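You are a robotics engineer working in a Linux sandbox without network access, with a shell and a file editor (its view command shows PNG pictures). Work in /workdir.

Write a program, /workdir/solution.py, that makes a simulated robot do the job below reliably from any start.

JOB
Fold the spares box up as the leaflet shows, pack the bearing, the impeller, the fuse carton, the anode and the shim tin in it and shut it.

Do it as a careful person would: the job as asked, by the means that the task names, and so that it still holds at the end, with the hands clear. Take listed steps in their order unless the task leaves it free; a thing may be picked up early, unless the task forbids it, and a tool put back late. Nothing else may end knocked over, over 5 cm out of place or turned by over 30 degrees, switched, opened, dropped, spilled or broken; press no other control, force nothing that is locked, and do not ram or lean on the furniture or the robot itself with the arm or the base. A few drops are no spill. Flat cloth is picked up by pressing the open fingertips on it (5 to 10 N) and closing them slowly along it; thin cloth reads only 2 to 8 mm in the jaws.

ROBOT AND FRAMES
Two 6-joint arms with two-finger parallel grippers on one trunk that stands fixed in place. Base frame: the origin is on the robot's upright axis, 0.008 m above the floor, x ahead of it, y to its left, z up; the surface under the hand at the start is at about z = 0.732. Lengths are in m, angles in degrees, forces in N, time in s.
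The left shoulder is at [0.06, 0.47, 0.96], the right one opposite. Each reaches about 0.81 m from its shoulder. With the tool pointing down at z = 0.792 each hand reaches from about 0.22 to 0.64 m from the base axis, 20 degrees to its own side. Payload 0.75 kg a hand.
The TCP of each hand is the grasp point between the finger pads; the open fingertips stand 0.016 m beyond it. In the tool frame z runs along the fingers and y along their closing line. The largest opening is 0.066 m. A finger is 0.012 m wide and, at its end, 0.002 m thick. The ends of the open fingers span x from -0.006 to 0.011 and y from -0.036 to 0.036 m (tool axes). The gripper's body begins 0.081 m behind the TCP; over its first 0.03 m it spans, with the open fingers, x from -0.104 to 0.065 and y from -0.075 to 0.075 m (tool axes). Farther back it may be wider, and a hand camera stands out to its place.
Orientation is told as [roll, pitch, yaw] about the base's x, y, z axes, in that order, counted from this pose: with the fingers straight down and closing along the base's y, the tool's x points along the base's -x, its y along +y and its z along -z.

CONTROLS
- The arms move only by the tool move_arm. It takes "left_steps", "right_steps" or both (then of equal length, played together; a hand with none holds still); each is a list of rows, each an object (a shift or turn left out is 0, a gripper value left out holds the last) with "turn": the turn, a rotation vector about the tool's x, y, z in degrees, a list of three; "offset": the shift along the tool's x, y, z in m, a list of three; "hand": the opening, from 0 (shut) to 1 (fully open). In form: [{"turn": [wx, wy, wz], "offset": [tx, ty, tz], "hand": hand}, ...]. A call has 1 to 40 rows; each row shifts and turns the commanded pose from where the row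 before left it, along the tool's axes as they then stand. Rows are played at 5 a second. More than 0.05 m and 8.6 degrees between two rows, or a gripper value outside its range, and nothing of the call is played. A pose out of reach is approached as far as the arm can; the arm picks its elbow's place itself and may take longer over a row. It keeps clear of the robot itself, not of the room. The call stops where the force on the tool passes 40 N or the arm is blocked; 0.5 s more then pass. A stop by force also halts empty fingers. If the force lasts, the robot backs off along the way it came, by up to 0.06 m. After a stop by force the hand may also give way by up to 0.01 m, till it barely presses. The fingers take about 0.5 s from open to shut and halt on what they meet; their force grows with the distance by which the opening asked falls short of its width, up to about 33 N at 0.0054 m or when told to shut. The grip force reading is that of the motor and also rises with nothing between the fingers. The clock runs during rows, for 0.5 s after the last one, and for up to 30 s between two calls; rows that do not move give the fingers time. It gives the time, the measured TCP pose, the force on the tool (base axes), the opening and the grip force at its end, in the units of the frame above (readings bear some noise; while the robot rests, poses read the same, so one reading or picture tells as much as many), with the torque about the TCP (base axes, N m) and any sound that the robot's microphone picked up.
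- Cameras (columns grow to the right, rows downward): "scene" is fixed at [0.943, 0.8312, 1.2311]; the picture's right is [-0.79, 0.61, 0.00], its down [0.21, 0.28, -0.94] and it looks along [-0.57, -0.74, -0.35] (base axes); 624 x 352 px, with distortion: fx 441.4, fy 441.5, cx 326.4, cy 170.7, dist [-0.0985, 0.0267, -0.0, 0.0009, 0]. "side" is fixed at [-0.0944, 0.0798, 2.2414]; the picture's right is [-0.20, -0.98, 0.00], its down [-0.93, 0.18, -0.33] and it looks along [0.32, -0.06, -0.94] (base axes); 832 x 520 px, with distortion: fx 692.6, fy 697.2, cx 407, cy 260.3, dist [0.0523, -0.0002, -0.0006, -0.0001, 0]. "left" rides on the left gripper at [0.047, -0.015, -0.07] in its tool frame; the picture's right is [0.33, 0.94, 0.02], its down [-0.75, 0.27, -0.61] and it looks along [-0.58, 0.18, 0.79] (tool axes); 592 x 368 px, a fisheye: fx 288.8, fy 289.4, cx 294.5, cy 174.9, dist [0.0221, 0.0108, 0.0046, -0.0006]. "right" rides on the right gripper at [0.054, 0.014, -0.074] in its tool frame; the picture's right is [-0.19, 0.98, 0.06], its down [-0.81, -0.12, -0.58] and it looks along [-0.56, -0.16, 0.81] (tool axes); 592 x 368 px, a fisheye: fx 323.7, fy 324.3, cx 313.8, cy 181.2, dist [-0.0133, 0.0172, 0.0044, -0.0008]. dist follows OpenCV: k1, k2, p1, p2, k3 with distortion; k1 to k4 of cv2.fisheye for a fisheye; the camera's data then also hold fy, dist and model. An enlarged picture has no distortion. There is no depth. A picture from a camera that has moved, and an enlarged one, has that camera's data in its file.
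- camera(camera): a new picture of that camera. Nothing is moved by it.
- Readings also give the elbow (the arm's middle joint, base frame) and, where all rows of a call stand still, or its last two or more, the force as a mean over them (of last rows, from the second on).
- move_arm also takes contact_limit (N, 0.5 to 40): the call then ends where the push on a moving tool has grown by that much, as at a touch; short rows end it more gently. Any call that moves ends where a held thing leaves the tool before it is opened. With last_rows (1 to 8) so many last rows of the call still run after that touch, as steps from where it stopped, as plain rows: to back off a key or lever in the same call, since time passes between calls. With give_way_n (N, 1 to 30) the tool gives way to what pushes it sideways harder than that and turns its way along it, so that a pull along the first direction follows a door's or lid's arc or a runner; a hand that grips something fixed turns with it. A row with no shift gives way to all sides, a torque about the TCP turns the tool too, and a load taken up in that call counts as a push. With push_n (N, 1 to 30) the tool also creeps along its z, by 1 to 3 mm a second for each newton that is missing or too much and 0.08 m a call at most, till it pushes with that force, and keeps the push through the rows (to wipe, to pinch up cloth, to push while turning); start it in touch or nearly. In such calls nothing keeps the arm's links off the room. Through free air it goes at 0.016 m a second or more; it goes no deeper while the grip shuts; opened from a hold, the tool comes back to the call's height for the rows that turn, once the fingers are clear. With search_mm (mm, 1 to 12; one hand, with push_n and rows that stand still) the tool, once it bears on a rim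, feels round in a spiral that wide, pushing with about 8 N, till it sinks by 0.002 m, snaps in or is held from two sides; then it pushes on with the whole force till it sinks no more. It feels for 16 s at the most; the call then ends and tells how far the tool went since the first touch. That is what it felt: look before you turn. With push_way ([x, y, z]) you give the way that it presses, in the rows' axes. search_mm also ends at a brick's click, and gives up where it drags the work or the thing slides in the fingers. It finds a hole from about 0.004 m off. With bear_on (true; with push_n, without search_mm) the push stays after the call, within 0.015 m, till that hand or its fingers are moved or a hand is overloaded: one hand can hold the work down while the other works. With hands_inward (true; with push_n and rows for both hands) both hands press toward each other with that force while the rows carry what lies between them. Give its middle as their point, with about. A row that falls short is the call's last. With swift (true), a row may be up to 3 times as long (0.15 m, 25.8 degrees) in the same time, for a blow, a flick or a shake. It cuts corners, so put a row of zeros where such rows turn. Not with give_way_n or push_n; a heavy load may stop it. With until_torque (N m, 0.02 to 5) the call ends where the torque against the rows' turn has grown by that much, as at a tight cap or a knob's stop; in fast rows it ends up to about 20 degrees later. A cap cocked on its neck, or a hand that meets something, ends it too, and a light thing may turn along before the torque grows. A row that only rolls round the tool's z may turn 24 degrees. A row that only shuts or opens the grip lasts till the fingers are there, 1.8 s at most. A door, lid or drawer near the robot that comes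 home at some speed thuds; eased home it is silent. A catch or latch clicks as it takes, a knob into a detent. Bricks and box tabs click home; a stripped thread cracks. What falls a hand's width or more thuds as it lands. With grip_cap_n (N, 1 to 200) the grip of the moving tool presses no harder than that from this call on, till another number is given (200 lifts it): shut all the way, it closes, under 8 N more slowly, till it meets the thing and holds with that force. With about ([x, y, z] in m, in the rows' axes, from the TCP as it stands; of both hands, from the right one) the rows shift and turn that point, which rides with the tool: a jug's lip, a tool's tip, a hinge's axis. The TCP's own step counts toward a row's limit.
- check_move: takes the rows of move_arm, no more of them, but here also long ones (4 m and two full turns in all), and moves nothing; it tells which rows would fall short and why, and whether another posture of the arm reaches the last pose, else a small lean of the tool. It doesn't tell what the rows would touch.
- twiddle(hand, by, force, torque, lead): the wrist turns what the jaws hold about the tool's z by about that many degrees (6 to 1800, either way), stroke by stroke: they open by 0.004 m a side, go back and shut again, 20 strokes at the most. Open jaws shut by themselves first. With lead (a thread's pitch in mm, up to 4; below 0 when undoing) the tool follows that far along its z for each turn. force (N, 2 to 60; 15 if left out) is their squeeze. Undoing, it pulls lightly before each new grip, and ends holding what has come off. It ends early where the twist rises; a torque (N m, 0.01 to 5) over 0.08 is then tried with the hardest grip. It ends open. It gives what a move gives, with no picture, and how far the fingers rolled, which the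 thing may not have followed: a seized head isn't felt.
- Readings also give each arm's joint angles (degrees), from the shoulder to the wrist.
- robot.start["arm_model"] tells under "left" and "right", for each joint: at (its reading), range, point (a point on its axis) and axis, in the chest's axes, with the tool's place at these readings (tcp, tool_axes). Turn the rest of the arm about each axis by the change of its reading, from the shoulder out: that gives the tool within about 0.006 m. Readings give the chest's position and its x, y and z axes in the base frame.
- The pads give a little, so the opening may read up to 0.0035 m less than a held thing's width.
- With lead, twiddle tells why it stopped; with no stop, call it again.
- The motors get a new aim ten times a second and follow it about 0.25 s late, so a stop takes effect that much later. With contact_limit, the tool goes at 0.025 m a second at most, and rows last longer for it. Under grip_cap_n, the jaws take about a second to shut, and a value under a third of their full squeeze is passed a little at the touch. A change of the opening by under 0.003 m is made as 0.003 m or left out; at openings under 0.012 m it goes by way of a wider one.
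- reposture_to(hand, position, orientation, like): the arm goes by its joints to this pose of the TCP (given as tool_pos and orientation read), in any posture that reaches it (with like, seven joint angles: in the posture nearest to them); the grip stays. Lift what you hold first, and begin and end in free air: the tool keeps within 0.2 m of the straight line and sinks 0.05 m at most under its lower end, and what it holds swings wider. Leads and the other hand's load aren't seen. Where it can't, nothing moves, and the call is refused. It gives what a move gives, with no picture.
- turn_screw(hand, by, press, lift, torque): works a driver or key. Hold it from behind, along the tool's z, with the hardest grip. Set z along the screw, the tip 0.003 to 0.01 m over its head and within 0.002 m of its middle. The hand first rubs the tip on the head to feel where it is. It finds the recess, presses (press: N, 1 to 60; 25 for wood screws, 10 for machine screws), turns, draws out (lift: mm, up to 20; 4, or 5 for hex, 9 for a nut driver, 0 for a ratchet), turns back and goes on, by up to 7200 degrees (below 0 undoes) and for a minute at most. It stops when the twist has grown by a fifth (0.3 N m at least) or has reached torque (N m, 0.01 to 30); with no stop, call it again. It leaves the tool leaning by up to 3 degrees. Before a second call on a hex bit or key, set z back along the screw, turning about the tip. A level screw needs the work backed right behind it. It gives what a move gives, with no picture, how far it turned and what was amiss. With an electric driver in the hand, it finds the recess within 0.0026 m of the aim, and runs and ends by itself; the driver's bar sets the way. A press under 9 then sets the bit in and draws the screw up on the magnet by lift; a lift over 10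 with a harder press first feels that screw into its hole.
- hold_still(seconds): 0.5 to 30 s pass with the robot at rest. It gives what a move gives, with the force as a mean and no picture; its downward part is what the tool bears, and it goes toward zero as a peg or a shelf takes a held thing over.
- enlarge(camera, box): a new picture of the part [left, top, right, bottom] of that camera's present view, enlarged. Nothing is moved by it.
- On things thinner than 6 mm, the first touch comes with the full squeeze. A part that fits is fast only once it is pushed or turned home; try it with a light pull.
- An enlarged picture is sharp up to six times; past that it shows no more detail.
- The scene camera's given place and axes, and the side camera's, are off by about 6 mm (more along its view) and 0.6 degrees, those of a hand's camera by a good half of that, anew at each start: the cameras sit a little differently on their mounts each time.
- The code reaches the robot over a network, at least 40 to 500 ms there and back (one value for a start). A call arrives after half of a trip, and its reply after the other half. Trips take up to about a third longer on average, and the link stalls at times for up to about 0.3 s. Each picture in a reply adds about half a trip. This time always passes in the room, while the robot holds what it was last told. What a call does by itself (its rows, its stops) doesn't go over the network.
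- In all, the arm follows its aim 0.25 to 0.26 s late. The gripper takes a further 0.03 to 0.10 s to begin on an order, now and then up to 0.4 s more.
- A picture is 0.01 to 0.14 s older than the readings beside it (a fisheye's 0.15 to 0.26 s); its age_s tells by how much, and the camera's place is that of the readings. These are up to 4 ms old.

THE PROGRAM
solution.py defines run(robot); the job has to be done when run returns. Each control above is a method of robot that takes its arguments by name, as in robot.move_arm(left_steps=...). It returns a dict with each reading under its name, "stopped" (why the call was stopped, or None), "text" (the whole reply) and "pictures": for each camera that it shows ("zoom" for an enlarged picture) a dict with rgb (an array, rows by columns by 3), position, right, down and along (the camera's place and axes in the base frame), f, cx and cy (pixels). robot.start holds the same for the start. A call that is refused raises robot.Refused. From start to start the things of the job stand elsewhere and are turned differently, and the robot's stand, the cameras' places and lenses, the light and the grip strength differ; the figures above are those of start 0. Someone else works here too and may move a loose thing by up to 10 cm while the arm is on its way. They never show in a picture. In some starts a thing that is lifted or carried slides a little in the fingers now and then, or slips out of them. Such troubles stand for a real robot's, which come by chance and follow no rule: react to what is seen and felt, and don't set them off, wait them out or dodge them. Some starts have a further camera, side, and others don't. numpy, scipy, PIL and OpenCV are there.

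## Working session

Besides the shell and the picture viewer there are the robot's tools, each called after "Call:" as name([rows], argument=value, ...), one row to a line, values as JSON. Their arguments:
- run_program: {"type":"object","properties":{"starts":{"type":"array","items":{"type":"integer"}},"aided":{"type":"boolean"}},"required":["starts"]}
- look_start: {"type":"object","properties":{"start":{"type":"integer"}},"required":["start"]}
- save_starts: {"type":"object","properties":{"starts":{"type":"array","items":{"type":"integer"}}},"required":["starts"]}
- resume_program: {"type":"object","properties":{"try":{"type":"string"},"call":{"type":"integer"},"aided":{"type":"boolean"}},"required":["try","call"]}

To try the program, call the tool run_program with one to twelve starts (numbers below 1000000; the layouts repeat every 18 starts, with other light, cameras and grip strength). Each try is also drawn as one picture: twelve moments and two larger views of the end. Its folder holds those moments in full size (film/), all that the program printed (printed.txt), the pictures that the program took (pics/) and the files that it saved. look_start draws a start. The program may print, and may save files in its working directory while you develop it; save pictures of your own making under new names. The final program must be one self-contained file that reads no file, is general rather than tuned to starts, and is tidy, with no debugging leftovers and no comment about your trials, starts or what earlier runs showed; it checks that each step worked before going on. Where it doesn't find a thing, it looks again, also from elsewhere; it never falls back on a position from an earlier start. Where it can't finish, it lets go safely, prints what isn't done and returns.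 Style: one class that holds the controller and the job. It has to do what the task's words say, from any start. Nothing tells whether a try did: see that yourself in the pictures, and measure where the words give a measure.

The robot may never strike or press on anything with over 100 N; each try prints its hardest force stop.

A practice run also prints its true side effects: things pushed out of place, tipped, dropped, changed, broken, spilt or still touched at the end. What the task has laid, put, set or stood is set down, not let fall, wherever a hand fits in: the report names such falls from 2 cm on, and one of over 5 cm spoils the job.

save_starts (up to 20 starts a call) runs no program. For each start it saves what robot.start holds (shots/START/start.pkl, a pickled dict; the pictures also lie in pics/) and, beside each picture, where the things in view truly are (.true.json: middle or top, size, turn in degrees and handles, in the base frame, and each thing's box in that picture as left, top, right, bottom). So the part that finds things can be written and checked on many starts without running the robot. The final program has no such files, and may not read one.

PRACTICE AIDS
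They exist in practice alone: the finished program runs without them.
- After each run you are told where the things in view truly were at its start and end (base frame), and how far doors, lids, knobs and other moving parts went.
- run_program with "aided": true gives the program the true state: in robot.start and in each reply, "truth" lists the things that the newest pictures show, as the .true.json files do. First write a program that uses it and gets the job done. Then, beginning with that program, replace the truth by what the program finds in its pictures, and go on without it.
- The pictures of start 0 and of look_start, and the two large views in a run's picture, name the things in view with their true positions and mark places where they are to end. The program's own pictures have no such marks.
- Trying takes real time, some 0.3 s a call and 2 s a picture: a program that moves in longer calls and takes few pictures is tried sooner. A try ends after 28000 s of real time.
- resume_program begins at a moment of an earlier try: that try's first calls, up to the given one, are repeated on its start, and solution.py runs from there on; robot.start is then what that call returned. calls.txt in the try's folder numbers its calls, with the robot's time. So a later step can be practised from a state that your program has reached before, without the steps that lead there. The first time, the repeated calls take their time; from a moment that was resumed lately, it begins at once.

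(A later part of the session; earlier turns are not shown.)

```bash
cd /workdir && cat src/b_motion.py src/c_see.py
```

```text
class SparesBox:
    """The controller and the job. A step that goes wrong raises RuntimeError."""

    def __init__(self, robot):
        self.robot, self.reply = robot, robot.start
        self.aim, self.sent = {}, {}  # joint angles meant, and joint angles commanded for them
        self.way = {hand: np.zeros(6) for hand in HANDS}  # the way each joint moved last
        self.trim = {hand: 0 for hand in HANDS}  # extra shoulder command of a pressing hand
        self.adrift = set(HANDS)  # hands whose commanded pose is known only roughly
        self.clicks = 0
        self.zero = {hand: np.zeros(6) for hand in HANDS}  # true joint angles less their readings
        self.mount = {hand: np.eye(4) for hand in HANDS}  # true place of each camera in its given one
        self.backlash = {hand: np.array([.1, 0, 0, .23, .15, .65]) for hand in HANDS}
        self.colours = {}
        self.box, self.leaflet, self.spares = None, None, {}
        self.angles = dict.fromkeys(PANELS, 0.)

    # ------------------------------------------------------------ moving

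    def call(self, name, **arguments):
        reply = getattr(self.robot, name)(**arguments)
        if "left_tool_pos" in reply:
            self.reply = reply
        self.clicks += sum(line.count("click") for line in reply["text"].splitlines() if line.startswith("heard"))
        return reply

    def opening(self, hand):
        return 1000 * self.reply[hand + "_opening"]

    def read_pose(self, hand):
        roll, pitch, heading = self.reply[hand + "_orientation"]
        place = 1000 * np.array(self.reply[hand + "_tool_pos"])
        return at(*place) @ rz(heading) @ ry(pitch) @ rx(roll) @ ry(180) @ TCP_TO_HAND

    def slack_side(self, hand, q):
        """Which flank of its backlash each joint lies on."""
        return np.tanh(lag(hand, q, self.way[hand]) / .1)

    def true_joints(self, hand):
        q = joints(hand, self.read_pose(hand))
        return q + self.zero[hand] + self.backlash[hand] * self.slack_side(hand, q)

    def reached(self, hand):
        return inv(self.box) @ forward(hand, self.true_joints(hand))

    def aimed(self, hand):
        return inv(self.box) @ forward(hand, self.aim[hand])

    def command(self, hand, q):
        read = q - self.zero[hand] - self.backlash[hand] * self.slack_side(hand, q)
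        return read - lag(hand, q, self.way[hand]) + [0, self.trim[hand], 0, 0, 0, 0]

    def anchor(self, hand, q):
        """Give the arm an absolute command in free air, since rows only tell changes."""
        tcp = forward(hand, q) @ inv(TCP_TO_HAND)
        orientation = Rotation.from_matrix((tcp @ ry(180))[:3, :3]).as_euler("xyz", degrees=True)
        self.call("reposture_to", hand=hand, position=(tcp[:3, 3] / 1000).tolist(), orientation=orientation.tolist(),
                  like=np.insert(q * JOINT_SIGN[hand], 2, 0).tolist())
        self.sent[hand], self.way[hand] = q, np.zeros(6)
        self.aim[hand] = q + self.zero[hand] + lag(hand, q, self.way[hand])
        self.adrift.discard(hand)

    def rows_to(self, hand, command, opening):
        whole = to_vector(inv(forward(hand, self.sent[hand])) @ forward(hand, command))
        count = 1 + int(max(norm(whole[:3]) / 45, norm(whole[3:]) / 8))
        tcps = forward(hand, np.linspace(self.sent[hand], command, count + 1)) @ inv(TCP_TO_HAND)
        self.sent[hand] = command
        grip = {} if opening is None else {"hand": float(np.clip(opening / JAWS, 0, 1))}
        return [{"offset": (v[:3] / 1000).tolist(), "turn": v[3:].tolist(), **grip}
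                for v in to_vector(inv(tcps[:-1]) @ tcps[1:])]

    def play(self, hand, path, openings=None, **options):
        """Move through joint angles, a row each, with commands that allow for the joints' lag."""
        waiting = []
        for q, opening in zip(path, np.broadcast_to(openings, len(path))):
            change = q - self.aim[hand]
            way = np.where(np.abs(change) > .01, np.sign(change), self.way[hand])
            if self.trim[hand]:
                way[1] = 1
            reverses = way[1] != self.way[hand][1] and abs(change[1]) > .17
            self.way[hand] = way
            if reverses:
                waiting.append((self.command(hand, self.aim[hand]), opening))
            waiting.append((self.command(hand, q), opening))
            self.aim[hand] = q
        while waiting:
            rows, owners = [], []
            for index, (command, opening) in enumerate(waiting):
                if len(rows) > 34:
                    break
                rows += self.rows_to(hand, command, opening)
                owners += [index] * (len(rows) - len(owners))
            stopped = self.call("move_arm", **{hand + "_steps": rows}, **options)["stopped"]
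            if not stopped:
                waiting = waiting[owners[-1] + 1:]
                continue
            # A stop resets the commands of both hands to where they are.
            for each in HANDS:
                self.sent[each] = joints(each, self.read_pose(each))
                self.adrift.add(each)
            if "left the tool" not in stopped:
                self.aim[hand], self.trim[hand] = self.true_joints(hand), 0
                raise RuntimeError(stopped)
            self.play(OTHER[hand], [self.aim[OTHER[hand]]])
            row = next((int(word) for word in stopped.split() if word.isdigit()), 1)
            waiting = waiting[owners[min(max(row, 1), len(owners)) - 1]:]

    def go(self, hand, poses, openings=None, step=12, **options):
        """Move in straight lines through poses of the box frame; a list of openings goes with the poses."""
        poses = np.reshape(poses, (-1, 4, 4))
        last, path, marks = self.aimed(hand), [], [0]
        for pose in poses:
            change = to_vector(inv(last) @ pose)
            count = int(max(1, np.ceil(norm(change[:3]) / step - .01), np.ceil(norm(change[3:]) / 6.5)))
            path += [last @ from_vector(change * (i + 1) / count) for i in range(count)]
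            marks.append(len(path))
            last = pose
        if np.ndim(openings):
            openings = np.interp(np.arange(len(path)) + 1, marks, np.r_[openings[0], openings])
        path = joints(hand, self.box @ np.array(path))
        if self.joint_room(hand, path).min() < -18 or np.abs(np.diff([self.aim[hand], *path], axis=0)).max() > 60:
            raise RuntimeError(f"the {hand} hand does not reach")
        self.play(hand, path, openings, **options)

    def grip(self, hand, opening, force=200):
        self.play(hand, [self.aim[hand]], opening, grip_cap_n=force)
        return self.opening(hand)

    def set_press(self, hand, force):
        """Press down by the shoulder alone from the next move on; a lower Cartesian aim would drag the card."""
        lever = norm((forward(hand, self.aim[hand])[:3, 3] - SHOULDER[hand])[:2])
        self.trim[hand] = force * lever / SHOULDER_STIFFNESS + .3 if force else 0

    def press(self, hand, force):
        self.set_press(hand, force)
        self.play(hand, [self.aim[hand]])

    def rise(self, hand, height, opening=None):
        self.set_press(hand, 0)
        pose = self.aimed(hand)
        self.go(hand, at(z=max(height - pose[2, 3], 0)) @ pose, opening, step=20)

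    # ------------------------------------------------------------ planning

    def joint_room(self, hand, q):
        read = q - self.zero[hand]
        return 3 * np.minimum(read - JOINT_LOW, JOINT_HIGH - read).min(-1)

    def leaflet_distance(self, points):
        width, height = LEAFLET_SIZE
        return beyond(apply(inv(self.leaflet @ ry(LEAFLET_LEAN)), points), (0, -width / 2, -20), (200, width / 2, height))

    def room(self, hand, q, opening=JAWS, alone=True, off_box=False):
        """Least margin of the arm at these joint angles: to its limits, the robot, the top and what stands there."""
        centres, radii = balls(hand, q, opening)
        height = centres[..., 2] - self.box[2, 3]
        commanded, _ = balls(hand, q - self.zero[hand], opening)
        gaps = [beyond(centres, *PLATE) - 4, beyond(commanded, *PLATE) - 18,
                np.where(np.arange(len(radii)) < 8, np.inf, height)]
        if self.leaflet is not None:
            gaps.append(self.leaflet_distance(centres))
        for place in self.spares.values():
            gaps.append(np.maximum(norm(centres[..., :2] - place[:2, 3]) - 28, height - 21))
        if off_box:
            gaps += [height, box_distance(apply(inv(self.box), centres), self.angles)]
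        if not alone:
            others, sizes = balls(OTHER[hand], self.aim[OTHER[hand]], self.opening(OTHER[hand]))
            gaps.append((norm(centres[..., None, :] - others) - sizes).min(-1) - 10)
        return np.minimum((np.min(gaps, 0) - radii).min(-1), self.joint_room(hand, q))

    def merits(self, hand, paths, boxes, opening=JAWS, **context):
        """Margin of each path (choices, poses) with the box at each place, less a little for later choices."""
        q = joints(hand, boxes[..., None, None, :, :] @ paths)
        margin = self.room(hand, q, opening, **context).min(-1)
        wraps = np.abs(np.diff(q, axis=-2)).max((-1, -2), initial=0) > 150
        return np.minimum(margin, 25) - 100 * wraps - np.linspace(0, 5, len(paths))

    def choose(self, hand, path, choices, opening=JAWS):
        """The arguments for which `path` leaves the arm the most room."""
        choices = list(choices)
        merits = self.merits(hand, np.array([path(*choice) for choice in choices]), self.box, opening, alone=False)
        if merits.max() < -15:
            raise RuntimeError(f"no room for the {hand} hand")
        return choices[merits.argmax()]

    def travel(self, hand, pose, opening=JAWS):
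        """Go to a pose of the box frame through free air, over the top if the direct way is not clear."""
        self.set_press(hand, 0)
        ends = [forward(hand, self.aim[hand]), self.box @ pose]
        routes = []
        for lift, via in product((0, 40, 90, 150), ([], [HOME[hand]])):
            level = max(end[2, 3] for end in ends) + lift - 40
            raised = [at(z=max(level - end[2, 3], 0)) @ end for end in ends] if lift else []
            stops = joints(hand, np.array(ends[:1] + raised[:1] + via + raised[1:] + ends[1:]))
            path = np.vstack([np.linspace(a, b, 2 + int(norm((b - a) * [2, 2, 1.5, 1, 1, 1]) / 7))[1:]
                              for a, b in zip(stops, stops[1:])])
            margin = self.room(hand, np.vstack([stops[:1], path]), max(opening or 0, self.opening(hand)),
                               alone=False, off_box=True)
            routes.append((min(margin.min() - min(margin[0], margin[-1], 15), 0) - .1 * len(path), path))
        path = max(routes, key=lambda route: route[0])[1]
        if hand in self.adrift:
            try:
                self.anchor(hand, self.sent[hand])
            except self.robot.Refused:
                pass
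        self.play(hand, path, opening)

    def park(self, hand):
        if norm(forward(hand, self.aim[hand])[:3, 3] - HOME[hand][:3, 3]) > 30:
            self.travel(hand, inv(self.box) @ HOME[hand])

    # ------------------------------------------------------------ seeing

    def snap(self, hand):
        """A picture of the hand's camera, with what is needed to place it."""
        picture = dict(self.call("camera", camera=hand)["pictures"][hand])
        u, _, v = np.linalg.svd(np.column_stack([picture["right"], picture["down"], picture["along"]]))
        given = at(*1000 * np.array(picture["position"]))
        given[:3, :3] = u @ v
        q = joints(hand, self.read_pose(hand))
        picture.update(hand=hand, q=q, slack=self.slack_side(hand, q), opening=self.opening(hand),
                       seat=inv(self.read_pose(hand)) @ given)
        return picture

    def camera(self, picture):
        hand = picture["hand"]
        q = picture["q"] + self.zero[hand] + self.backlash[hand] * picture["slack"]
        return forward(hand, q) @ picture["seat"] @ self.mount[hand]

    def fingers(self, picture):
        """Mask of the hand's own fingers."""
        mask = np.zeros(picture["rgb"].shape[:2], "u1")
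        for g in SIDES:
            corners = (FINGER_HULL + [0, picture["opening"] / 2, 0]) * [1, g, 1]
            corners = np.linspace(corners[:, None], corners[None], 5).reshape(-1, 3)
            pixels = project(picture, apply(inv(picture["seat"] @ self.mount[picture["hand"]]), corners))
            cv2.fillConvexPoly(mask, cv2.convexHull(pixels.round().astype("i4")), 1)
        return grow(mask, 7)

    @staticmethod
    def tints(picture):
        """Smoothed picture, its redness (against green) and its warmth (red against blue)."""
        smooth = cv2.GaussianBlur(picture["rgb"].astype("f4"), (0, 0), .8) + 4
        return smooth, np.log(smooth[..., 0] / smooth[..., 1]), np.log(smooth[..., 0] / smooth[..., 2])

    def learn_colours(self, picture):
        """How the top and the card look to this camera: the two tints that fill the work area."""
        smooth, redness, warmth = self.tints(picture)
        rows, columns = np.nonzero(~self.fingers(picture) & (smooth.max(2) > 50))
        x, y, _ = on_plane(self.camera(picture), rays(picture, np.c_[columns, rows]), self.box[2, 3]).T
        near = (x > 200) & (x < 480) & (np.abs(y) < 400)
        rows, columns = rows[near], columns[near]
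        red = redness[rows, columns]
        top, card = np.percentile(red, [10, 90])
        for _ in range(5):
            is_card = red > (top + card) / 2
            top, card = np.median(red[~is_card]), np.median(red[is_card])
        self.colours[picture["hand"]] = top, card, np.median(warmth[rows, columns][is_card])

    def label(self, picture):
        """Add masks of card and top to a picture, and the rays to the edges between them."""
        smooth, redness, warmth = self.tints(picture)
        top_red, card_red, card_warmth = self.colours[picture["hand"]]
        share, clear = (redness - top_red) / (card_red - top_red), ~self.fingers(picture)
        card = grow(shrink(clear & (share > .6) & (warmth > .6 * card_warmth) & (smooth[..., 0] > 42), 3), 3)
        top = clear & (share < .3) & (smooth[..., 1] > 30)
        rows, columns = np.nonzero(card & ~shrink(card, 3) & grow(shrink(top, 3), 11) & shrink(clear, 9))
        keep = slice(None, None, 1 + len(rows) // 450)
        rows, columns = rows[keep], columns[keep]
        signal = smooth[..., 0] - .7 * np.exp(top_red) * smooth[..., 1]
        across = unit(np.stack([cv2.Sobel(signal, -1, i, 1 - i, ksize=5)[rows, columns] for i in (1, 0)], -1))
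        samples = np.c_[columns, rows][:, None] + np.arange(-3, 3.01, .25)[:, None] * across[:, None]
        profile = map_coordinates(signal, [samples[..., 1], samples[..., 0]], mode="nearest")
        steepest = samples[np.arange(len(samples)), np.gradient(profile, axis=1).argmax(1)]
        edges = rays(picture, steepest)
        picture.update(card=card, top=top, clear=clear, edges=edges, outward=unit(rays(picture, steepest - across) - edges))
        return picture

    def from_above(self, picture, image, points):
        """Values of an image at points (rows, columns, 3) of the base frame; 0 outside it."""
        pixels = project(picture, apply(inv(self.camera(picture)), points)).astype("f4")
        return cv2.remap(image.astype("f4"), pixels[..., 0], pixels[..., 1], cv2.INTER_LINEAR)

    def search(self, evidence, template, angles, cell):
        """Where a template, drawn for each angle, best matches a map of the top."""
        xs, ys = np.arange(-200, 1000, cell), np.arange(-800, 800, cell)
        seen = evidence(np.stack(np.broadcast_arrays(xs, ys[:, None], self.box[2, 3]), -1)).astype("f4")
        half = 390 // cell
        offsets = cell * np.arange(-half, half + 1)
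        drawn = template(np.stack(np.broadcast_arrays(offsets, offsets[:, None], 0), -1)).astype("f4")
        matches = []
        for angle in angles:
            turned = cv2.warpAffine(drawn, cv2.getRotationMatrix2D((half, half), -angle, 1), drawn.shape)
            score = cv2.matchTemplate(seen, turned, cv2.TM_CCORR) / np.abs(drawn).sum()
            row, column = np.unravel_index(score.argmax(), score.shape)
            matches.append((score.max(), at(xs[column + half], ys[row + half], self.box[2, 3]) @ rz(angle)))
        return max(matches, key=lambda match: match[0])

    def search_blank(self, pictures):
        def evidence(points):
            return np.clip(sum(self.from_above(p, p["card"] * 1. - p["top"], points) for p in pictures), -1, 1)

        def template(points):
            distance = box_distance(points, {})
            return 2. * (distance < 0) - (distance < 40)

        return self.search(evidence, template, range(-60, 61, 3), 5)[1]

    def locate_camera(self, picture, blank):
        """Fit the camera's pose over the flat blank; tells whether the outline matched."""
        guess, spread = inv(blank) @ self.camera(picture), np.array([20, 20, 20, 4, 4, 4])
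        x, slopes, misses = fit_outline([picture], lambda v: ([inv(guess @ from_vector(v))], {}), spread)
        doubt = 2 * inv(slopes.T @ slopes + np.diag(.1 / spread ** 2)) + np.diag([.4, .4, .4, .15, .15, .15]) ** 2
        picture.update(over_blank=guess @ from_vector(x), weight=np.linalg.cholesky(inv(doubt)).T)
        return len(misses) > 80 and np.mean(np.abs(misses) < 1) > .8

    def fingertips(self, pictures):
        """Rays to the corners of the open fingertips, which stay dark in all pictures of one camera."""
        first = pictures[0]
        light = np.percentile([picture["rgb"].max(2) for picture in pictures], 70, axis=0)
        corners = []
        for g in SIDES:
            tip, inner = project(first, apply(inv(first["seat"]), np.array([TIP_CORNER, (12, 38, 5)]) * [1, g, 1]))
            left, top = tip.round().astype(int) - 35
            patch = light[top:top + 70, left:left + 70]
            dark = np.argwhere(patch < np.mean(np.percentile(patch, [2, 70])))[:, ::-1] + [left, top]
            corners.append(dark[np.argsort(dark @ (inner - tip))[:14]].mean(0))
        return rays(first, corners)

    def calibrate(self, pictures):
        """Joint offsets, backlash, camera mounts and the blank's place from located pictures of the blank."""
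        prior = np.r_[np.zeros(12), .1, 0, 0, .23, .15, .65]
        spread = np.r_[[3] * 6, 4, 4, 4, .45, .45, .45, .05, .01, .01, .1, .1, .3]
        height = self.box[2, 3]

        def misses(x):
            self.box = at(*x[:3]) @ rz(x[3])
            parts = [[(x[2] - height) / 10]]
            for hand, v in zip(HANDS, x[4:].reshape(2, -1)):
                self.zero[hand], self.mount[hand], self.backlash[hand] = v[:6], from_vector(v[6:12]), v[12:]
                parts.append((v - prior) / spread)
            parts += [p["weight"] @ to_vector(inv(self.box @ p["over_blank"]) @ self.camera(p)) for p in pictures]
            return np.concatenate(parts)

        now = [np.r_[self.zero[hand], to_vector(self.mount[hand]), self.backlash[hand]] for hand in HANDS]
        fit = least_squares(misses, np.r_[self.box[:3, 3], yaw(self.box), now[0], now[1]], loss="soft_l1",
                            f_scale=2, x_scale=np.r_[10, 10, 10, 2, spread, spread], max_nfev=30)
        return np.median(np.abs(misses(fit.x)[37:]))

    def calibration_poses(self, hand, taken, count):
        """Views of the blank whose postures differ most from each other and from those taken."""
        random = np.random.default_rng(0)
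        n = 3000
        turned = tool(0, 0, 0, random.uniform(-35, 25, n), random.uniform(-15, 50, n) * (1 if hand == LEFT else -1),
                      random.uniform(-180, 180, n))
        poses = at(random.uniform(-150, 150, n), random.uniform(-220, 280, n), random.uniform(50, 130, n)) @ turned
        corners = np.vstack(prisms(np.eye(4), {}))
        corners = corners[(np.abs(corners[:, 0]) > 125) | (corners[:, 1] < -184) | (corners[:, 1] > 300)]
        corners = corners[apply(self.box, corners)[:, 0] > PLATE[1, 0] + 20]
        columns, rows = np.moveaxis(project(taken[0], apply(inv(poses @ taken[0]["seat"]), corners)), -1, 0)
        in_view = map_coordinates(taken[0]["clear"] * 1., [rows, columns], order=0)
        both_sides = np.minimum(in_view @ (corners[:, 0] > 0), in_view @ (corners[:, 0] < 0))
        q = joints(hand, self.box @ poses)
        good = (self.room(hand, q, alone=False) > 30) & ((self.box @ poses @ taken[0]["seat"])[:, 0, 3] > 220)
        shown = in_view.sum(1) + 2 * np.minimum(both_sides, 8)
        good &= shown >= np.percentile(shown[good], 70)
        poses, q = poses[good], q[good] * [2.5, 2, 1.5, 1, 1, .6]
        known, picks = [p["q"] * [2.5, 2, 1.5, 1, 1, .6] for p in taken], []
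        for _ in range(min(count, len(q))):
            picks.append(norm(q[:, None] - np.array(known)).min(1).argmax())
            known.append(q[picks[-1]])
        return poses[sorted(picks, key=lambda i: q[i, 5])]

    def find_leaflet(self, pictures):
        """The leaflet's foot: the front edge of the strip of the top that paper hides from every view."""
        def evidence(points):
            papers = []
            for p in pictures:
                blue = self.tints(p)[0][..., 2]
                papers.append(p["clear"] & ~p["top"] & ~p["card"] & (blue > 1.2 * np.median(blue[p["top"]])))
            hidden = sum(self.from_above(p, paper, points) for p, paper in zip(pictures, papers))
            bare = sum(self.from_above(p, shrink(p["top"], 3), points) for p in pictures)
            return (hidden - 3 * bare) / (hidden + 3 * bare + .5)

        def template(points):
            depth, along = points[..., 0], np.abs(points[..., 1]) - LEAFLET_SIZE[0] / 2
            return np.where((depth > 0) & (along < 0), 1, -1) * (np.abs(depth) < 15) * (along < 40)

        score, foot = self.search(evidence, template, np.arange(-45, 60.), 3)
        return foot if score > .25 else None

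    def survey(self):
        """Find the blank and the leaflet, and calibrate both arms on the blank's outline."""
        self.box = at(z=732)
        for hand in HANDS:
            self.anchor(hand, joints(hand, HOME[hand]))
        pictures, located = [], []
        for hand, g in ((LEFT, 1), (RIGHT, -1)):
            own = []
            for x, y, heading in ((420, 330, 0), (400, 110, -10), (260, 80, 0), (280, 330, -25)):
                self.travel(hand, inv(self.box) @ tool(x, g * y, 1000, 0, g * 8, g * heading))
                own.append(self.snap(hand))
            self.learn_colours(own[2])
            blank = self.search_blank([self.label(picture) for picture in own])
            located += [picture for picture in own if self.locate_camera(picture, blank)]
            pictures += own
        if len({picture["hand"] for picture in located}) < 2:
            raise RuntimeError("the blank is not to be seen")
        self.box = blank
        self.calibrate(located)
        self.leaflet = self.find_leaflet(pictures)
        for hand in HANDS:
            for pose in self.calibration_poses(hand, [p for p in pictures if p["hand"] == hand], 9):
                self.travel(hand, pose)
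                pictures.append(self.label(self.snap(hand)))
                if self.locate_camera(pictures[-1], self.box):
                    located.append(pictures[-1])
            self.park(hand)
            misfit = self.calibrate(located)
        self.leaflet = self.find_leaflet(pictures)
        self.pictures, self.misfit, self.nloc = pictures, misfit, len(located)
```

```bash
cd /workdir && cat dev/wrap.py dev/fake.py dev/ed.py build.py solution.py && cat dev/core.py
```

```text
"""dev subclass: truth logging, checkpoints"""
import sys,pickle,time,traceback; sys.path.insert(0,'/workdir')
from main import *
import main
from PIL import Image
np.set_printoptions(suppress=True,linewidth=200,precision=1)
TN={'left side':'near side','right side':'far side','left front ear':'near front ear','right front ear':'far front ear','left back ear':'near back ear','right back ear':'far back ear','left lid wing':'near wing','right lid wing':'far wing','lid flap':'flap'}
short=lambda n:''.join(w[0] for w in n.split()) if n not in('far wing','near wing','flap') else {'far wing':'fW','near wing':'nW','flap':'fl'}[n]
class Dev(SparesBox):
    def __init__(s,robot,resume=None):
        super().__init__(robot); s.n=0; s.true={}; s.tt={}
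        if resume: s.__dict__.update(pickle.load(open(resume,'rb')))
        s.pics=[]; s.t0=time.time(); s.logf=open('log.txt','w'); s.eat(robot.start)
    def log(s,*a): print(*a,file=s.logf,flush=True)
    def eat(s,r):
        s.fresh={}
        for t in r.get('truth') or []:
            s.tt[t['name']]=t
            if 'now' in t: n=t['name'][11:]; s.true[TN.get(n,n)]=s.fresh[TN.get(n,n)]=t['now']
    def err(s):
        t=s.tt.get('spares box')
        if t is None or s.box is None: return ''
        e=apply(inv(s.box),[1000*np.array(t['centre'])])[0]
        return f"@{e[0]:.0f},{e[1]:.0f},{e[2]:.0f},{t['yaw']-yaw(s.box):.0f}"+(f" tilt{t['tilt']}" if t['tilt'] else '')
    def call(s,name,**kw):
        old=dict(s.true); r=super().call(name,**kw); s.n+=1; s.eat(r)
        if name in('move_arm','reposture_to'):
            h=LEFT if 'left_steps' in kw or kw.get('hand')==LEFT else RIGHT
            fs=[f.name for f in traceback.extract_stack() if f.filename.endswith(('main.py','solution.py')) and f.name not in('call','play','run','attempt','<lambda>','work')]
            extra=[l[:150] for l in r['text'].split('\n') if not l.startswith(('left','right','time_s','chest')) and l.strip() and 'stopped: None' not in l]
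            ch=' '.join(f"{short(k)}{v:.0f}" for k,v in s.fresh.items() if abs(v-old.get(k,0))>=1.5)
            s.log(s.n,h[0],'/'.join(fs[-2:]),s.reached(h)[:3,3].round().astype(int),f"w{s.opening(h):.0f} N{r[h+'_grip_force']:.0f} P{r[h+'_force'][2]:.0f}",ch,s.err(),*extra)
        return r
    def snap(s,h):
        p=super().snap(h); p.update(n=s.n,true=dict(s.true),tt=dict(s.tt),box=s.box,angles=dict(s.angles)); s.pics.append(p); return p
    def mark(s,name):
        pickle.dump({k:v for k,v in s.__dict__.items() if k not in('robot','pics','logf','pictures')},open(name+'.pkl','wb'))
        pickle.dump([{k:v for k,v in p.items() if k not in('card','top','clear')} for p in s.pics],open('pics.pkl','wb'))
        s.log('MARK',name,s.n,f"t={s.reply['time_s']:.0f} real={time.time()-s.t0:.0f}")
def load(run,k,name):
    """offline: state + pictures"""
    import glob,os
    d=glob.glob(f'/workdir/runs/{run:03d}_start{k}')[0]; s=Dev.__new__(Dev); s.__dict__.update(pickle.load(open(f'{d}/{name}.pkl','rb'))); s.logf=sys.stdout
    s.pics=pickle.load(open(d+'/pics.pkl','rb')); s.dir=d; return s
def overlay(s,p,box=None,angles=None):
    im=p['rgb'].copy(); view=inv(s.camera(p))@(s.box if box is None else box)
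    for c in prisms(view,s.angles if angles is None else angles):
        c=c[len(c)//2:]; pts=np.linspace(c,np.roll(c,-1,0),8,axis=1).reshape(-1,3); cv2.polylines(im,[(project(p,pts)*8).astype('i4')],True,(0,0,255),1,cv2.LINE_AA,3)
    if 'edges' in p:
        for u,v in project(p,p['edges']).round().astype(int): im[np.clip(v,0,367),np.clip(u,0,591)]=(255,0,0)
    if s.leaflet is not None:
        c=apply(inv(s.camera(p))@s.leaflet@ry(30),[(0,-210,0),(0,210,0),(0,210,300),(0,-210,300)]); pts=np.linspace(c,np.roll(c,-1,0),20,axis=1).reshape(-1,3); cv2.polylines(im,[(project(p,pts)*8).astype('i4')],True,(255,0,255),1,cv2.LINE_AA,3)
    return im
def sheet(ims,name='/tmp/m.png',n=3,scale=1):
    ims=[cv2.resize(i,None,fx=scale,fy=scale,interpolation=cv2.INTER_AREA) for i in ims]; ims+=[ims[0]*0]*(-len(ims)%n)
    Image.fromarray(np.vstack([np.hstack(ims[k:k+n]) for k in range(0,len(ims),n)])).save(name)
"""kinematic stand-in for the robot (no physics): replays hand pictures rendered from the model"""
import sys,os,pickle; sys.path.insert(0,'/workdir/dev')
from wrap import *
class Fake:
    class Refused(Exception): pass
    def __init__(s,k=9):
        s.start=pickle.load(open(f'/workdir/shots/{k}/start.pkl','rb')); s.start['text']=''; b=SparesBox(s); s.T={h:b.read_pose(h)@inv(TCP_TO_HAND) for h in HANDS}; s.w={h:.066 for h in HANDS}; s.seat={}; s.t=0
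        for h in HANDS:
            p=s.start['pictures'][h]; C=at(*1000*np.array(p['position'])); C[:3,:3]=np.column_stack([p['right'],p['down'],p['along']]); s.seat[h]=inv(s.T[h])@C
        s.box=at(381,-103,742.6)@rz(20.6)
    def state(s):
        r={'text':'','stopped':None,'time_s':s.t,'pictures':{}}
        for h in HANDS:
            r.update({h+'_tool_pos':s.T[h][:3,3]/1000,h+'_orientation':Rotation.from_matrix((s.T[h]@ry(180))[:3,:3]).as_euler('xyz',degrees=True),h+'_opening':s.w[h],h+'_grip_force':10,h+'_force':[0,0,0]})
        return r
    def reposture_to(s,hand,position,orientation,like=None):
        a,b,c=orientation; s.T[hand]=at(*1000*np.array(position))@rz(c)@ry(b)@rx(a)@ry(180); return s.state()
    def move_arm(s,left_steps=None,right_steps=None,**kw):
        for h,rows in((LEFT,left_steps),(RIGHT,right_steps)):
            assert rows is None or 1<=len(rows)<=40
            for r in rows or []:
                assert norm(np.array(r['offset']))<.05 and norm(np.array(r['turn']))<8.6
                s.T[h]=s.T[h]@from_vector(np.r_[1000*np.array(r['offset']),r['turn']]); s.w[h]=.066*r.get('hand',s.w[h]/.066); s.t+=.2
        s.t+=.8; return s.state()
    def hold_still(s,seconds): return s.state()
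    def camera(s,camera):
        p=dict(s.start['pictures'][camera]); C=s.T[camera]@s.seat[camera]; v,u=np.mgrid[:368,:592]
        d=outside(rays(p,np.c_[u.ravel(),v.ravel()]),prisms(inv(C)@s.box,{})).reshape(368,592)*p['f']; a=np.clip(.5-d,0,1)[...,None]
        p.update(rgb=(a*[200,150,100]+(1-a)*[90,120,95]).astype('u1'),position=C[:3,3]/1000,right=C[:3,0],down=C[:3,1],along=C[:3,2]); r=s.state(); r['pictures']={camera:p}; return r
if __name__=='__main__':
    import runpy; os.makedirs('/tmp/dry',exist_ok=True); os.chdir('/tmp/dry'); runpy.run_path('/workdir/solution.py')['run'](Fake())
"""tiny editing helpers"""
import re
def sub(f,a,b):
    f='/workdir/src/'+f+'.py'; s=open(f).read(); assert s.count(a)==1,(s.count(a),a); open(f,'w').write(s.replace(a,b))
def meth(f,name,new):
    """replace a method (or top-level function) by name"""
    f='/workdir/src/'+f+'.py'; s=open(f).read(); m=re.search(r'^( *)def '+name+r'\(.*?(?=^ {0,4}(?:def |@|class |# ---|[A-Z_]+ = )|\Z)' if '    def '+name+'(' in s else r'^()def '+name+r'\(.*?(?=^\S|\Z)',s,re.S|re.M)
    open(f,'w').write(s[:m.start()]+(new.strip('\n')+('\n\n' if m.group(1) else '\n\n\n') if new else '')+s[m.end():])
"""src/*.py -> main.py (and with 'final' -> solution.py)"""
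import glob,sys
s=''.join(open(f).read() for f in sorted(glob.glob('/workdir/src/*.py'))).rstrip()+'\n'
open('/workdir/main.py','w').write(s)
if 'final' in sys.argv: open('/workdir/solution.py','w').write(s)
import sys; sys.path.insert(0,'/workdir/dev')
from wrap import *
def run(robot):
    s=Dev(robot)
    try: s.survey(); print(s.nloc,round(s.misfit,2),s.err(),s.zero)
    finally: s.mark('survey')
from vis import *
import pickle,os,glob
from PIL import Image
np.set_printoptions(suppress=True,linewidth=200,precision=3)
TIP=T_(np.eye(3),[.004,0,.016]); rad=np.radians
def unit(v): v=np.array(v,float); return v/np.linalg.norm(v)
def tool(p,lean,fwd):
    """p mm; lean=(deg toward +X, deg toward +Y) of the wrist; fwd = heading (deg) of the camera block"""
    R=Rot.from_rotvec([-lean[1],lean[0],0],degrees=True).as_matrix()@ori([0,0,fwd]); return T_(R,np.array(p)/1000)
def finger(T,y): return T@T_(np.eye(3),[0,-y/1000,0])
def lag(h,q,way):
    P,A,T=chain(h,q); rr=lambda p,o:(p-o)@Rz(q[0])[:,0]
    g=ap(T,[-.02,0,-.097]); f=P[2]+.625*(P[3]-P[2])
    t2=9.81*(.545*rr(P[2],P[1])+.73*rr(f,P[1])+.705*rr(g,P[1])); t3=9.81*(.73*rr(f,P[2])+.705*rr(g,P[2]))
    tw=A[3:]@np.cross(g-P[3],[0,0,-6.9])
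    mid=np.r_[0,.35+.152*t2,.09*t3,tw*[1.3,.4,0]]; half=np.array([.16,.64+.074*t2,.33+.06*t3,.22,.3,.22])
    return rad(mid-half*way)
class Core:
    def __init__(s,robot,resume=None):
        s.robot=robot; s.r=robot.start; s.n=0; s.ang={}; s.shots=[]
        if resume:
            s.__dict__.update(pickle.load(open(resume,'rb'))); s.shots=[]; return
        s.zero={h:np.zeros(6) for h in HANDS}; s.way={h:np.zeros(6) for h in HANDS}; s.sent={}; s.aim={}; s.trim={h:np.zeros(6) for h in HANDS}
        for h in HANDS:
            T=T_(ori([0,0,0]),[.33,.4 if h=='left' else -.4,1.02])
            s.call('reposture_to',hand=h,position=T[:3,3].tolist(),orientation=[0,0,0]); s.sent[h]=ik(h,T); s.aim[h]=ik(h,T)
    def mark(s,name):
        pickle.dump({k:v for k,v in s.__dict__.items() if k not in('robot','shots')},open(name+'.pkl','wb')); print('MARK',name,s.n)
    def call(s,name,**kw):
        r=getattr(s.robot,name)(**kw); s.n+=1
        if 'left_tool_pos' in r: s.r=r
        s.ang={}
        for t in r.get('truth') or []:
            if 'now' in t: s.ang[''.join(w[0] for w in t['name'][11:].split())]=round(t['now'])
            if t['name']=='spares box': s.tb=t
        return r
    def q(s,h): return ik(h,meas(s.r,h),measq(s.r,h))+s.zero[h]
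    def tip(s,h): return inv(s.B)@fk(h,s.q(h))@TIP
    def at(s,h): return inv(s.B)@fk(h,s.aim[h])@TIP
    def solve(s,h,T,near=None):
        q=ik(h,s.B@T@inv(TIP),near)
        if q is None or (q<QLO+.03).any() or (q>QHI-.03).any(): raise Exception(f'reach {h} {T[:3,3]} {q if q is None else np.degrees(q)}')
        return q
    def play(s,h,qs,hand=None,**kw):
        todo=[]; cmd=lambda q:q-s.zero[h]-lag(h,q,s.way[h])+s.trim[h]
        for q,w in zip(qs,hand if isinstance(hand,list) else [hand]*len(qs)):
            d=q-s.aim[h]; way=np.where(np.abs(d)>2e-4,np.sign(d),s.way[h])
            if s.trim[h][1]: way[1]=1
            flip=(way!=s.way[h])&(np.abs(d)>.003); s.way[h]=way
            if flip[1]: todo.append((cmd(s.aim[h]),w))
            todo.append((cmd(q),w)); s.aim[h]=q
        while todo:
            rows=[]; own=[]
            for i,(c,w) in enumerate(todo[:30]):
                D=log3(inv(fk(h,s.sent[h]))@fk(h,c))
                for c in np.linspace(s.sent[h],c,2+int(max(np.linalg.norm(D[:3])/.047,np.linalg.norm(D[3:])/rad(8.2))))[1:]:
                    D=log3(inv(fk(h,s.sent[h]))@fk(h,c)); s.sent[h]=c; own.append(i)
                    rows.append({'offset':D[:3].tolist(),'turn':np.degrees(D[3:]).tolist()})
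                    if w is not None: rows[-1]['hand']=float(w)
                if len(rows)>35: break
            r=s.call('move_arm',**{h+'_steps':rows},**kw)
            for l in r['text'].split('\n'):
                if not l.startswith(('left','right','time_s','chest','stopped')): print(l[:120])
            if r['stopped']:
                for o in HANDS: s.sent[o]=s.q(o)-s.zero[o]
                o=HANDS[h=='left']
                if s.trim[o][1]: s.play(o,[s.aim[o]])
                if 'left the tool' in r['stopped']: print('(lost)',end=''); todo=todo[own[int(r['stopped'].split()[3])-1]:]; continue
                print('STOP',r['stopped'][:90]); s.aim[h]=s.q(h); return
            todo=todo[own[-1]+1:]
    def fix(s,h):
        for k in range(2):
            d=s.q(h)-s.aim[h]; s.sent[h]=s.sent[h]+d; q=s.aim[h]; s.play(h,[q-rad(2)*np.ones(6),q])
    def swing(s,h,T,hand=None):
        q=s.solve(h,T); n=int(np.ceil(np.linalg.norm((q-s.aim[h])*[2,2,1.5,1,1,1])/rad(6)))
        s.play(h,np.linspace(s.aim[h],q,n+1)[1:],hand)
    def line(s,h,Ts,step=10,hand=None,**kw):
        A=s.at(h); q=s.aim[h]; qs=[]
        for T in (Ts if isinstance(Ts,list) else [Ts]):
            w=Rot.from_matrix(A[:3,:3].T@T[:3,:3]).as_rotvec(); d=(T-A)[:3,3]
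            n=int(max(1,np.ceil(np.linalg.norm(d)*1000/step-1e-6),np.ceil(np.linalg.norm(w)/rad(6))))
            for i in range(1,n+1): q=s.solve(h,T_(A[:3,:3]@Rot.from_rotvec(w*i/n).as_matrix(),A[:3,3]+d*i/n),q); qs.append(q)
            A=T
        s.play(h,qs,hand,**kw)
    def show(s,h,y=0,tag=''):
        e=lambda T:ap(T,[0,y/1000,0])*1000
        print(tag,h[0],'aim',e(s.at(h)).round(),'is',e(s.tip(h)).round(1),'F',(s.B[:3,:3].T@s.r[h+'_force']).round(),{k:v for k,v in s.ang.items() if v},(ap(inv(s.B),s.tb['centre'])*1000).round(),s.tb['yaw'],s.tb['tilt'])
    def zoom(s,cam,p=(0,0,0),half=.2):
        c=s.cams[cam]; P=ap(inv(camT(c))@s.B,np.array(p)/1000); u,v=proj(c,P); H,W=c['rgb'].shape[:2]; a=half/P[2]*c['f']
        r=s.call('enlarge',camera=cam,box=[int(max(0,u-a)),int(max(0,v-a*H/W)),int(min(W,u+a)),int(min(H,v+a*H/W))]); s.shots.append(r['pictures']['zoom']['rgb']); s.sheet()
    def cam(s,h): s.shots.append(s.call('camera',camera=h)['pictures'][h]['rgb']); s.sheet()
    def sheet(s):
        ims=[cv2.resize(i,(600,372)) for i in s.shots]; ims+=[ims[0]*0]*(-len(ims)%3)
        Image.fromarray(np.vstack([np.hstack(ims[k:k+3]) for k in range(0,len(ims),3)])).save('sheet.png')
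    def sync(s,yaw=None):
        """box frame from truth"""
        r=s.call('hold_still',seconds=.5); P=[];W=[]
        for t in r['truth']:
            n={'bw':'back','fw':'front','ls':'sideL','rs':'sideR'}.get(''.join(w[0] for w in t['name'][11:].split()))
            if n and 'pivot' in t: P.append(PANELS[n][1][0]); W.append(t['pivot'][:2])
        P=np.array(P+[(0,0)])/1000; W=np.array(W+[s.tb['centre'][:2]])
        x=least_squares(lambda x:np.r_[(P@Rz(x[2])[:2,:2].T+x[:2]-W).ravel(),(x[2]-rad(s.tb['yaw']))*.06],[0,0,0]).x
        s.B=T_(Rz(x[2]),[x[0],x[1],s.B[2,3]])
    def press(s,h,deg):
        s.trim[h][1]=rad(deg); s.way[h][1]=1; s.play(h,[s.aim[h]])
    def unpress(s,h): s.trim[h][1]=0
    def rest(s,h,hand=None):
        s.trim[h][:]=0; s.aim[h]=s.q(h); s.way[h][:]=0; s.play(h,[s.aim[h]],hand)
    def grip(s,h,hand,**kw): s.play(h,[s.aim[h]],hand,**kw)
    def nine(s):
        s.zero={'left':rad([.27,.1,-.3,-2.8,-.95,1.17]),'right':rad([-2.3,.4,-.7,4.03,2.8,-1.6])}; s.B=T_(Rz(rad(20.6)),[.381,-.103,.7413+.0013]); s.cams=s.robot.start['pictures']
    def rec(s,a,h='right',n=None):
        c=ap(inv(s.B),s.tb['centre'])*1000
        print(f"{a}:{s.ang.get(n) if n else ' '.join(k+str(v) for k,v in s.ang.items() if v)} w{s.r[h+'_opening']*1000:.0f} N{s.r[h+'_grip_force']:.0f} P{s.r[h+'_force'][2]:.0f} @{c[0]:.0f},{c[1]:.0f},{s.tb['yaw']:.0f}"+(f" tilt{s.tb['tilt']}" if s.tb['tilt'] else ''),end=' | ' if n else '\n')
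    def poses(s,h,Ts,hand=None,**kw):
        q=s.aim[h]; qs=[]
        for T in Ts: q=s.solve(h,T,q); qs.append(q)
        s.play(h,qs,hand,**kw)
    def stroke(s,h,F,L,th,n,pr,pitch=0,g=1,end=152):
        """F: crease frame (x outward, z up) in box frame"""
        def P(d,z,a,w): return F@T_(Ry(-rad(a))@Rot.from_euler('x',pitch,degrees=True).as_matrix()@ori([0,0,90*g]),[-d/1000,0,z/1000+.005*abs(np.sin(rad(pitch)))])@T_(np.eye(3),[0,-g*w/2000,0])
        sin=lambda a:np.sin(rad(a)); cos=lambda a:np.cos(rad(a)); W=lambda:s.r[h+'_opening']*1000
        s0=L*sin(th)+2; d=min(62-L*cos(th)-.087*s0,36)
        def plan(a):
            e=np.degrees(np.arcsin(min((s0+d*sin(a))/L,sin(max(65,min(th,80)))))); return min(66,L*cos(e)+d*cos(a)-.087*(L*sin(e)-d*sin(a))+1.5*sin(e))
        s.line(h,[P(d,75,-2,66),P(d,14,-2,66),P(d,4,-2,66)],hand=1,step=15); s.press(h,pr*(1 if th<15 else .8))
        s.grip(h,(plan(-2)-8)/66,grip_cap_n=12 if th<6 else 9 if th<15 else 8); s.rec('c',h,n); d0=d-33+W()/2
        for A in ((3,9,15,21),(27,33,38)):
            s.poses(h,[P(d0+1+.15*a,3,a,plan(a)) for a in A],[(plan(a)-(8 if th<30 else 3))/66 for a in A]); s.rec(A[-1],h,n)
        if th>=30:
            w1=(d*sin(end)+3)/sin(end-38)-3; ws=np.linspace(W(),w1,int((W()-w1)/4)+2)[1:]
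            s.poses(h,[P(d0+6,3,38,w) for w in ws],list(ws/66),grip_cap_n=20); s.rec('end',h,n); s.cam(h)
        w=W(); s.trim[h][1]=rad(.8); s.grip(h,min(1,(w+6)/66))
        ws=np.linspace(min(66,w+6),66,6); s.poses(h,[P(d0+.1*a,3,a,w) for a,w in zip(np.linspace(33,5,6),ws)],list(ws/66)); s.unpress(h)
        s.line(h,P(d0,75,0,66),step=15); s.rec('off',h,n); th=s.ang.get(n,th+30); s.sync(); print(); return th
def crease(x,y,a): return T_(Rz(rad(a)),[x/1000,y/1000,0])
def balls(h,q,w):
    P,A,T=chain(h,q); c=.015*(1 if h=='right' else -1)
    G=[(.004-.12*t,g*(w/2+.27*t),.016-t,.004+.22*t) for t in(.005,.018,.035,.06) for g in(1,-1)]
    G+=[(0,y,-.09,.021) for y in(-.055,-.028,0,.028,.055)]+[(0,0,-.125,.033),(0,0,-.165,.03),(-.082,0,-.105,.033),(-.045,0,-.115,.022),(.056,c,-.086,.022)]
    G=np.array(G); C=ap(T,G[:,:3]); t=np.linspace(0,1,8)[:,None]
    return np.vstack([C,P[3]+t*(P[2]-P[3])]),np.r_[G[:,3],[.033]*8]
def gaps(s):
    (a,ra),(b,rb)=[balls(h,s.aim[h],s.r[h+'_opening']) for h in HANDS]; C=np.vstack([a[8:],b[8:]]); r=np.r_[ra[8:],rb[8:]]
    n=np.array([np.cos(.245),np.sin(.245),0]); L=C-[.645,-.083,.874]; lf=np.hypot(np.hypot(L@(n*.866-[0,0,.5]),np.maximum(abs(L@(n*.5+[0,0,.866]))-.15,0)),np.maximum(abs(L@[-n[1],n[0],0])-.21,0))
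    return dict(arms=(np.linalg.norm(a[:,None]-b,axis=2)-ra[:,None]-rb).min(),table=(C[:,2]-r).min()-s.B[2,3],plate=(np.hypot(np.maximum(C[:,0]-.17,0),np.maximum(C[:,2]-.833,0))-r).min()-.02,leaflet=(lf-r).min())
def prise(s,h,F,L,n,pr,g=1,roll=-2.5,top=38):
    sin=lambda a:np.sin(rad(a)); cos=lambda a:np.cos(rad(a)); W=lambda:s.r[h+'_opening']*1000
    def P(d,z,a,w): return F@T_(Ry(-rad(a))@ori([0,0,90*g]),[-d/1000,0,z/1000])@T_(np.eye(3),[0,-g*w/2000,0])
    d=62-L; u=lambda:(inv(F)@s.tip(h))[0,3]*1000
    s.line(h,P(d,60,roll,66),hand=1,step=15)
    for k in range(5):
        s.line(h,[P(d,14,roll,66),P(d,4,roll,66)],hand=1,step=15); s.press(h,pr); u0=u(); T=inv(F)@s.tip(h)
        s.grip(h,53/66,grip_cap_n=12); print('roll',roll,'is',np.degrees(T[0,2]).round(1),(T[2,3]*1000).round(1),'du',round(u()-u0,1),end=' '); s.rec('c',h,n)
        if s.r[h+'_grip_force']>7 and W()>55.5 and u()-u0<1: break
        roll+=1 if u()>u0 else -1.3; s.unpress(h); s.line(h,P(d,25,roll,66),hand=1); print()
    else: return
    for a in (1,2,3,4): s.poses(h,[P(d-33+W()/2,4,roll+a,W())],(W()-8)/66); s.rec(roll+a,h,n)
    w=W(); d0=d-33+w/2
    plan=lambda a:L*np.sqrt(1-((2+d0*sin(a))/L)**2)+d0*cos(a)
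    for A in ((3,9,15,21),(27,33,top)):
        s.poses(h,[P(d0+1+.15*a,3,a,plan(a)) for a in A],[(plan(a)-8)/66 for a in A]); s.rec(A[-1],h,n)
    w=min(66,W()+6); s.trim[h][1]=rad(.8); s.grip(h,w/66)
    ws=np.linspace(w,66,6); s.poses(h,[P(d0+.1*a,3,a,w) for a,w in zip(np.linspace(33,5,6),ws)],list(ws/66)); s.unpress(h)
    s.line(h,P(d0,75,0,66),step=15); s.rec('off',h,n); s.sync(); print()
sin=lambda a:np.sin(rad(a)); cos=lambda a:np.cos(rad(a))
def RX(a): return se3([0,0,0,rad(a),0,0])
def RY(a): return se3([0,0,0,0,rad(a),0])
def at(*p): return T_(np.eye(3),np.array(p)/1000)
def Fl(b,l): return at(0,81.7,0)@RX(b)@at(0,49.2,0)@RX(l)@at(0,-130.9,0)
```

```bash
cd /workdir && ls runs | tr '\n' ' '; ls runs/052_start0; cat runs/052_start0/log.txt | tail -3 | cut -c1-600; nproc; free -g
```

```text
002_start9 003_start9 004_start9 005_start9 006_start9 007_start9 008_start9 009_start9 010_start9 011_start9 012_start9 013_start9 014_start9 015_start9 016_start9 017_start9 018_start9 019_start9 020_start9 021_start9 022_start9 023_start9 024_start9 025_start9 026_start9 027_start9 028_start9 029_start9 030_start9 031_start9 032_start9 033_start9 034_start9 035_start9 036_start9 037_start9 038_start9 039_start9 040_start9 041_start9 042_start9 043_start9 044_start9 045_start9 046_start9 047_start9 048_start9 049_start9 050_start9 051_start9 052_start0 052_start14 052_start3 052_start8 calls.txt
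film
film.png
log.txt
pics
pics.pkl
printed.txt
solution.py
survey.pkl
56 r survey/travel [-131  -59  169] w66 N0 P1  @8,10,-4,1
58 r park/travel [ -15 -150  271] w66 N0 P-7  @8,10,-4,1
MARK survey 58 t=146 real=108
2
               total        used        free      shared  buff/cache   available
Mem:               3           0           3           0           0           3
Swap:              0           0           0
```

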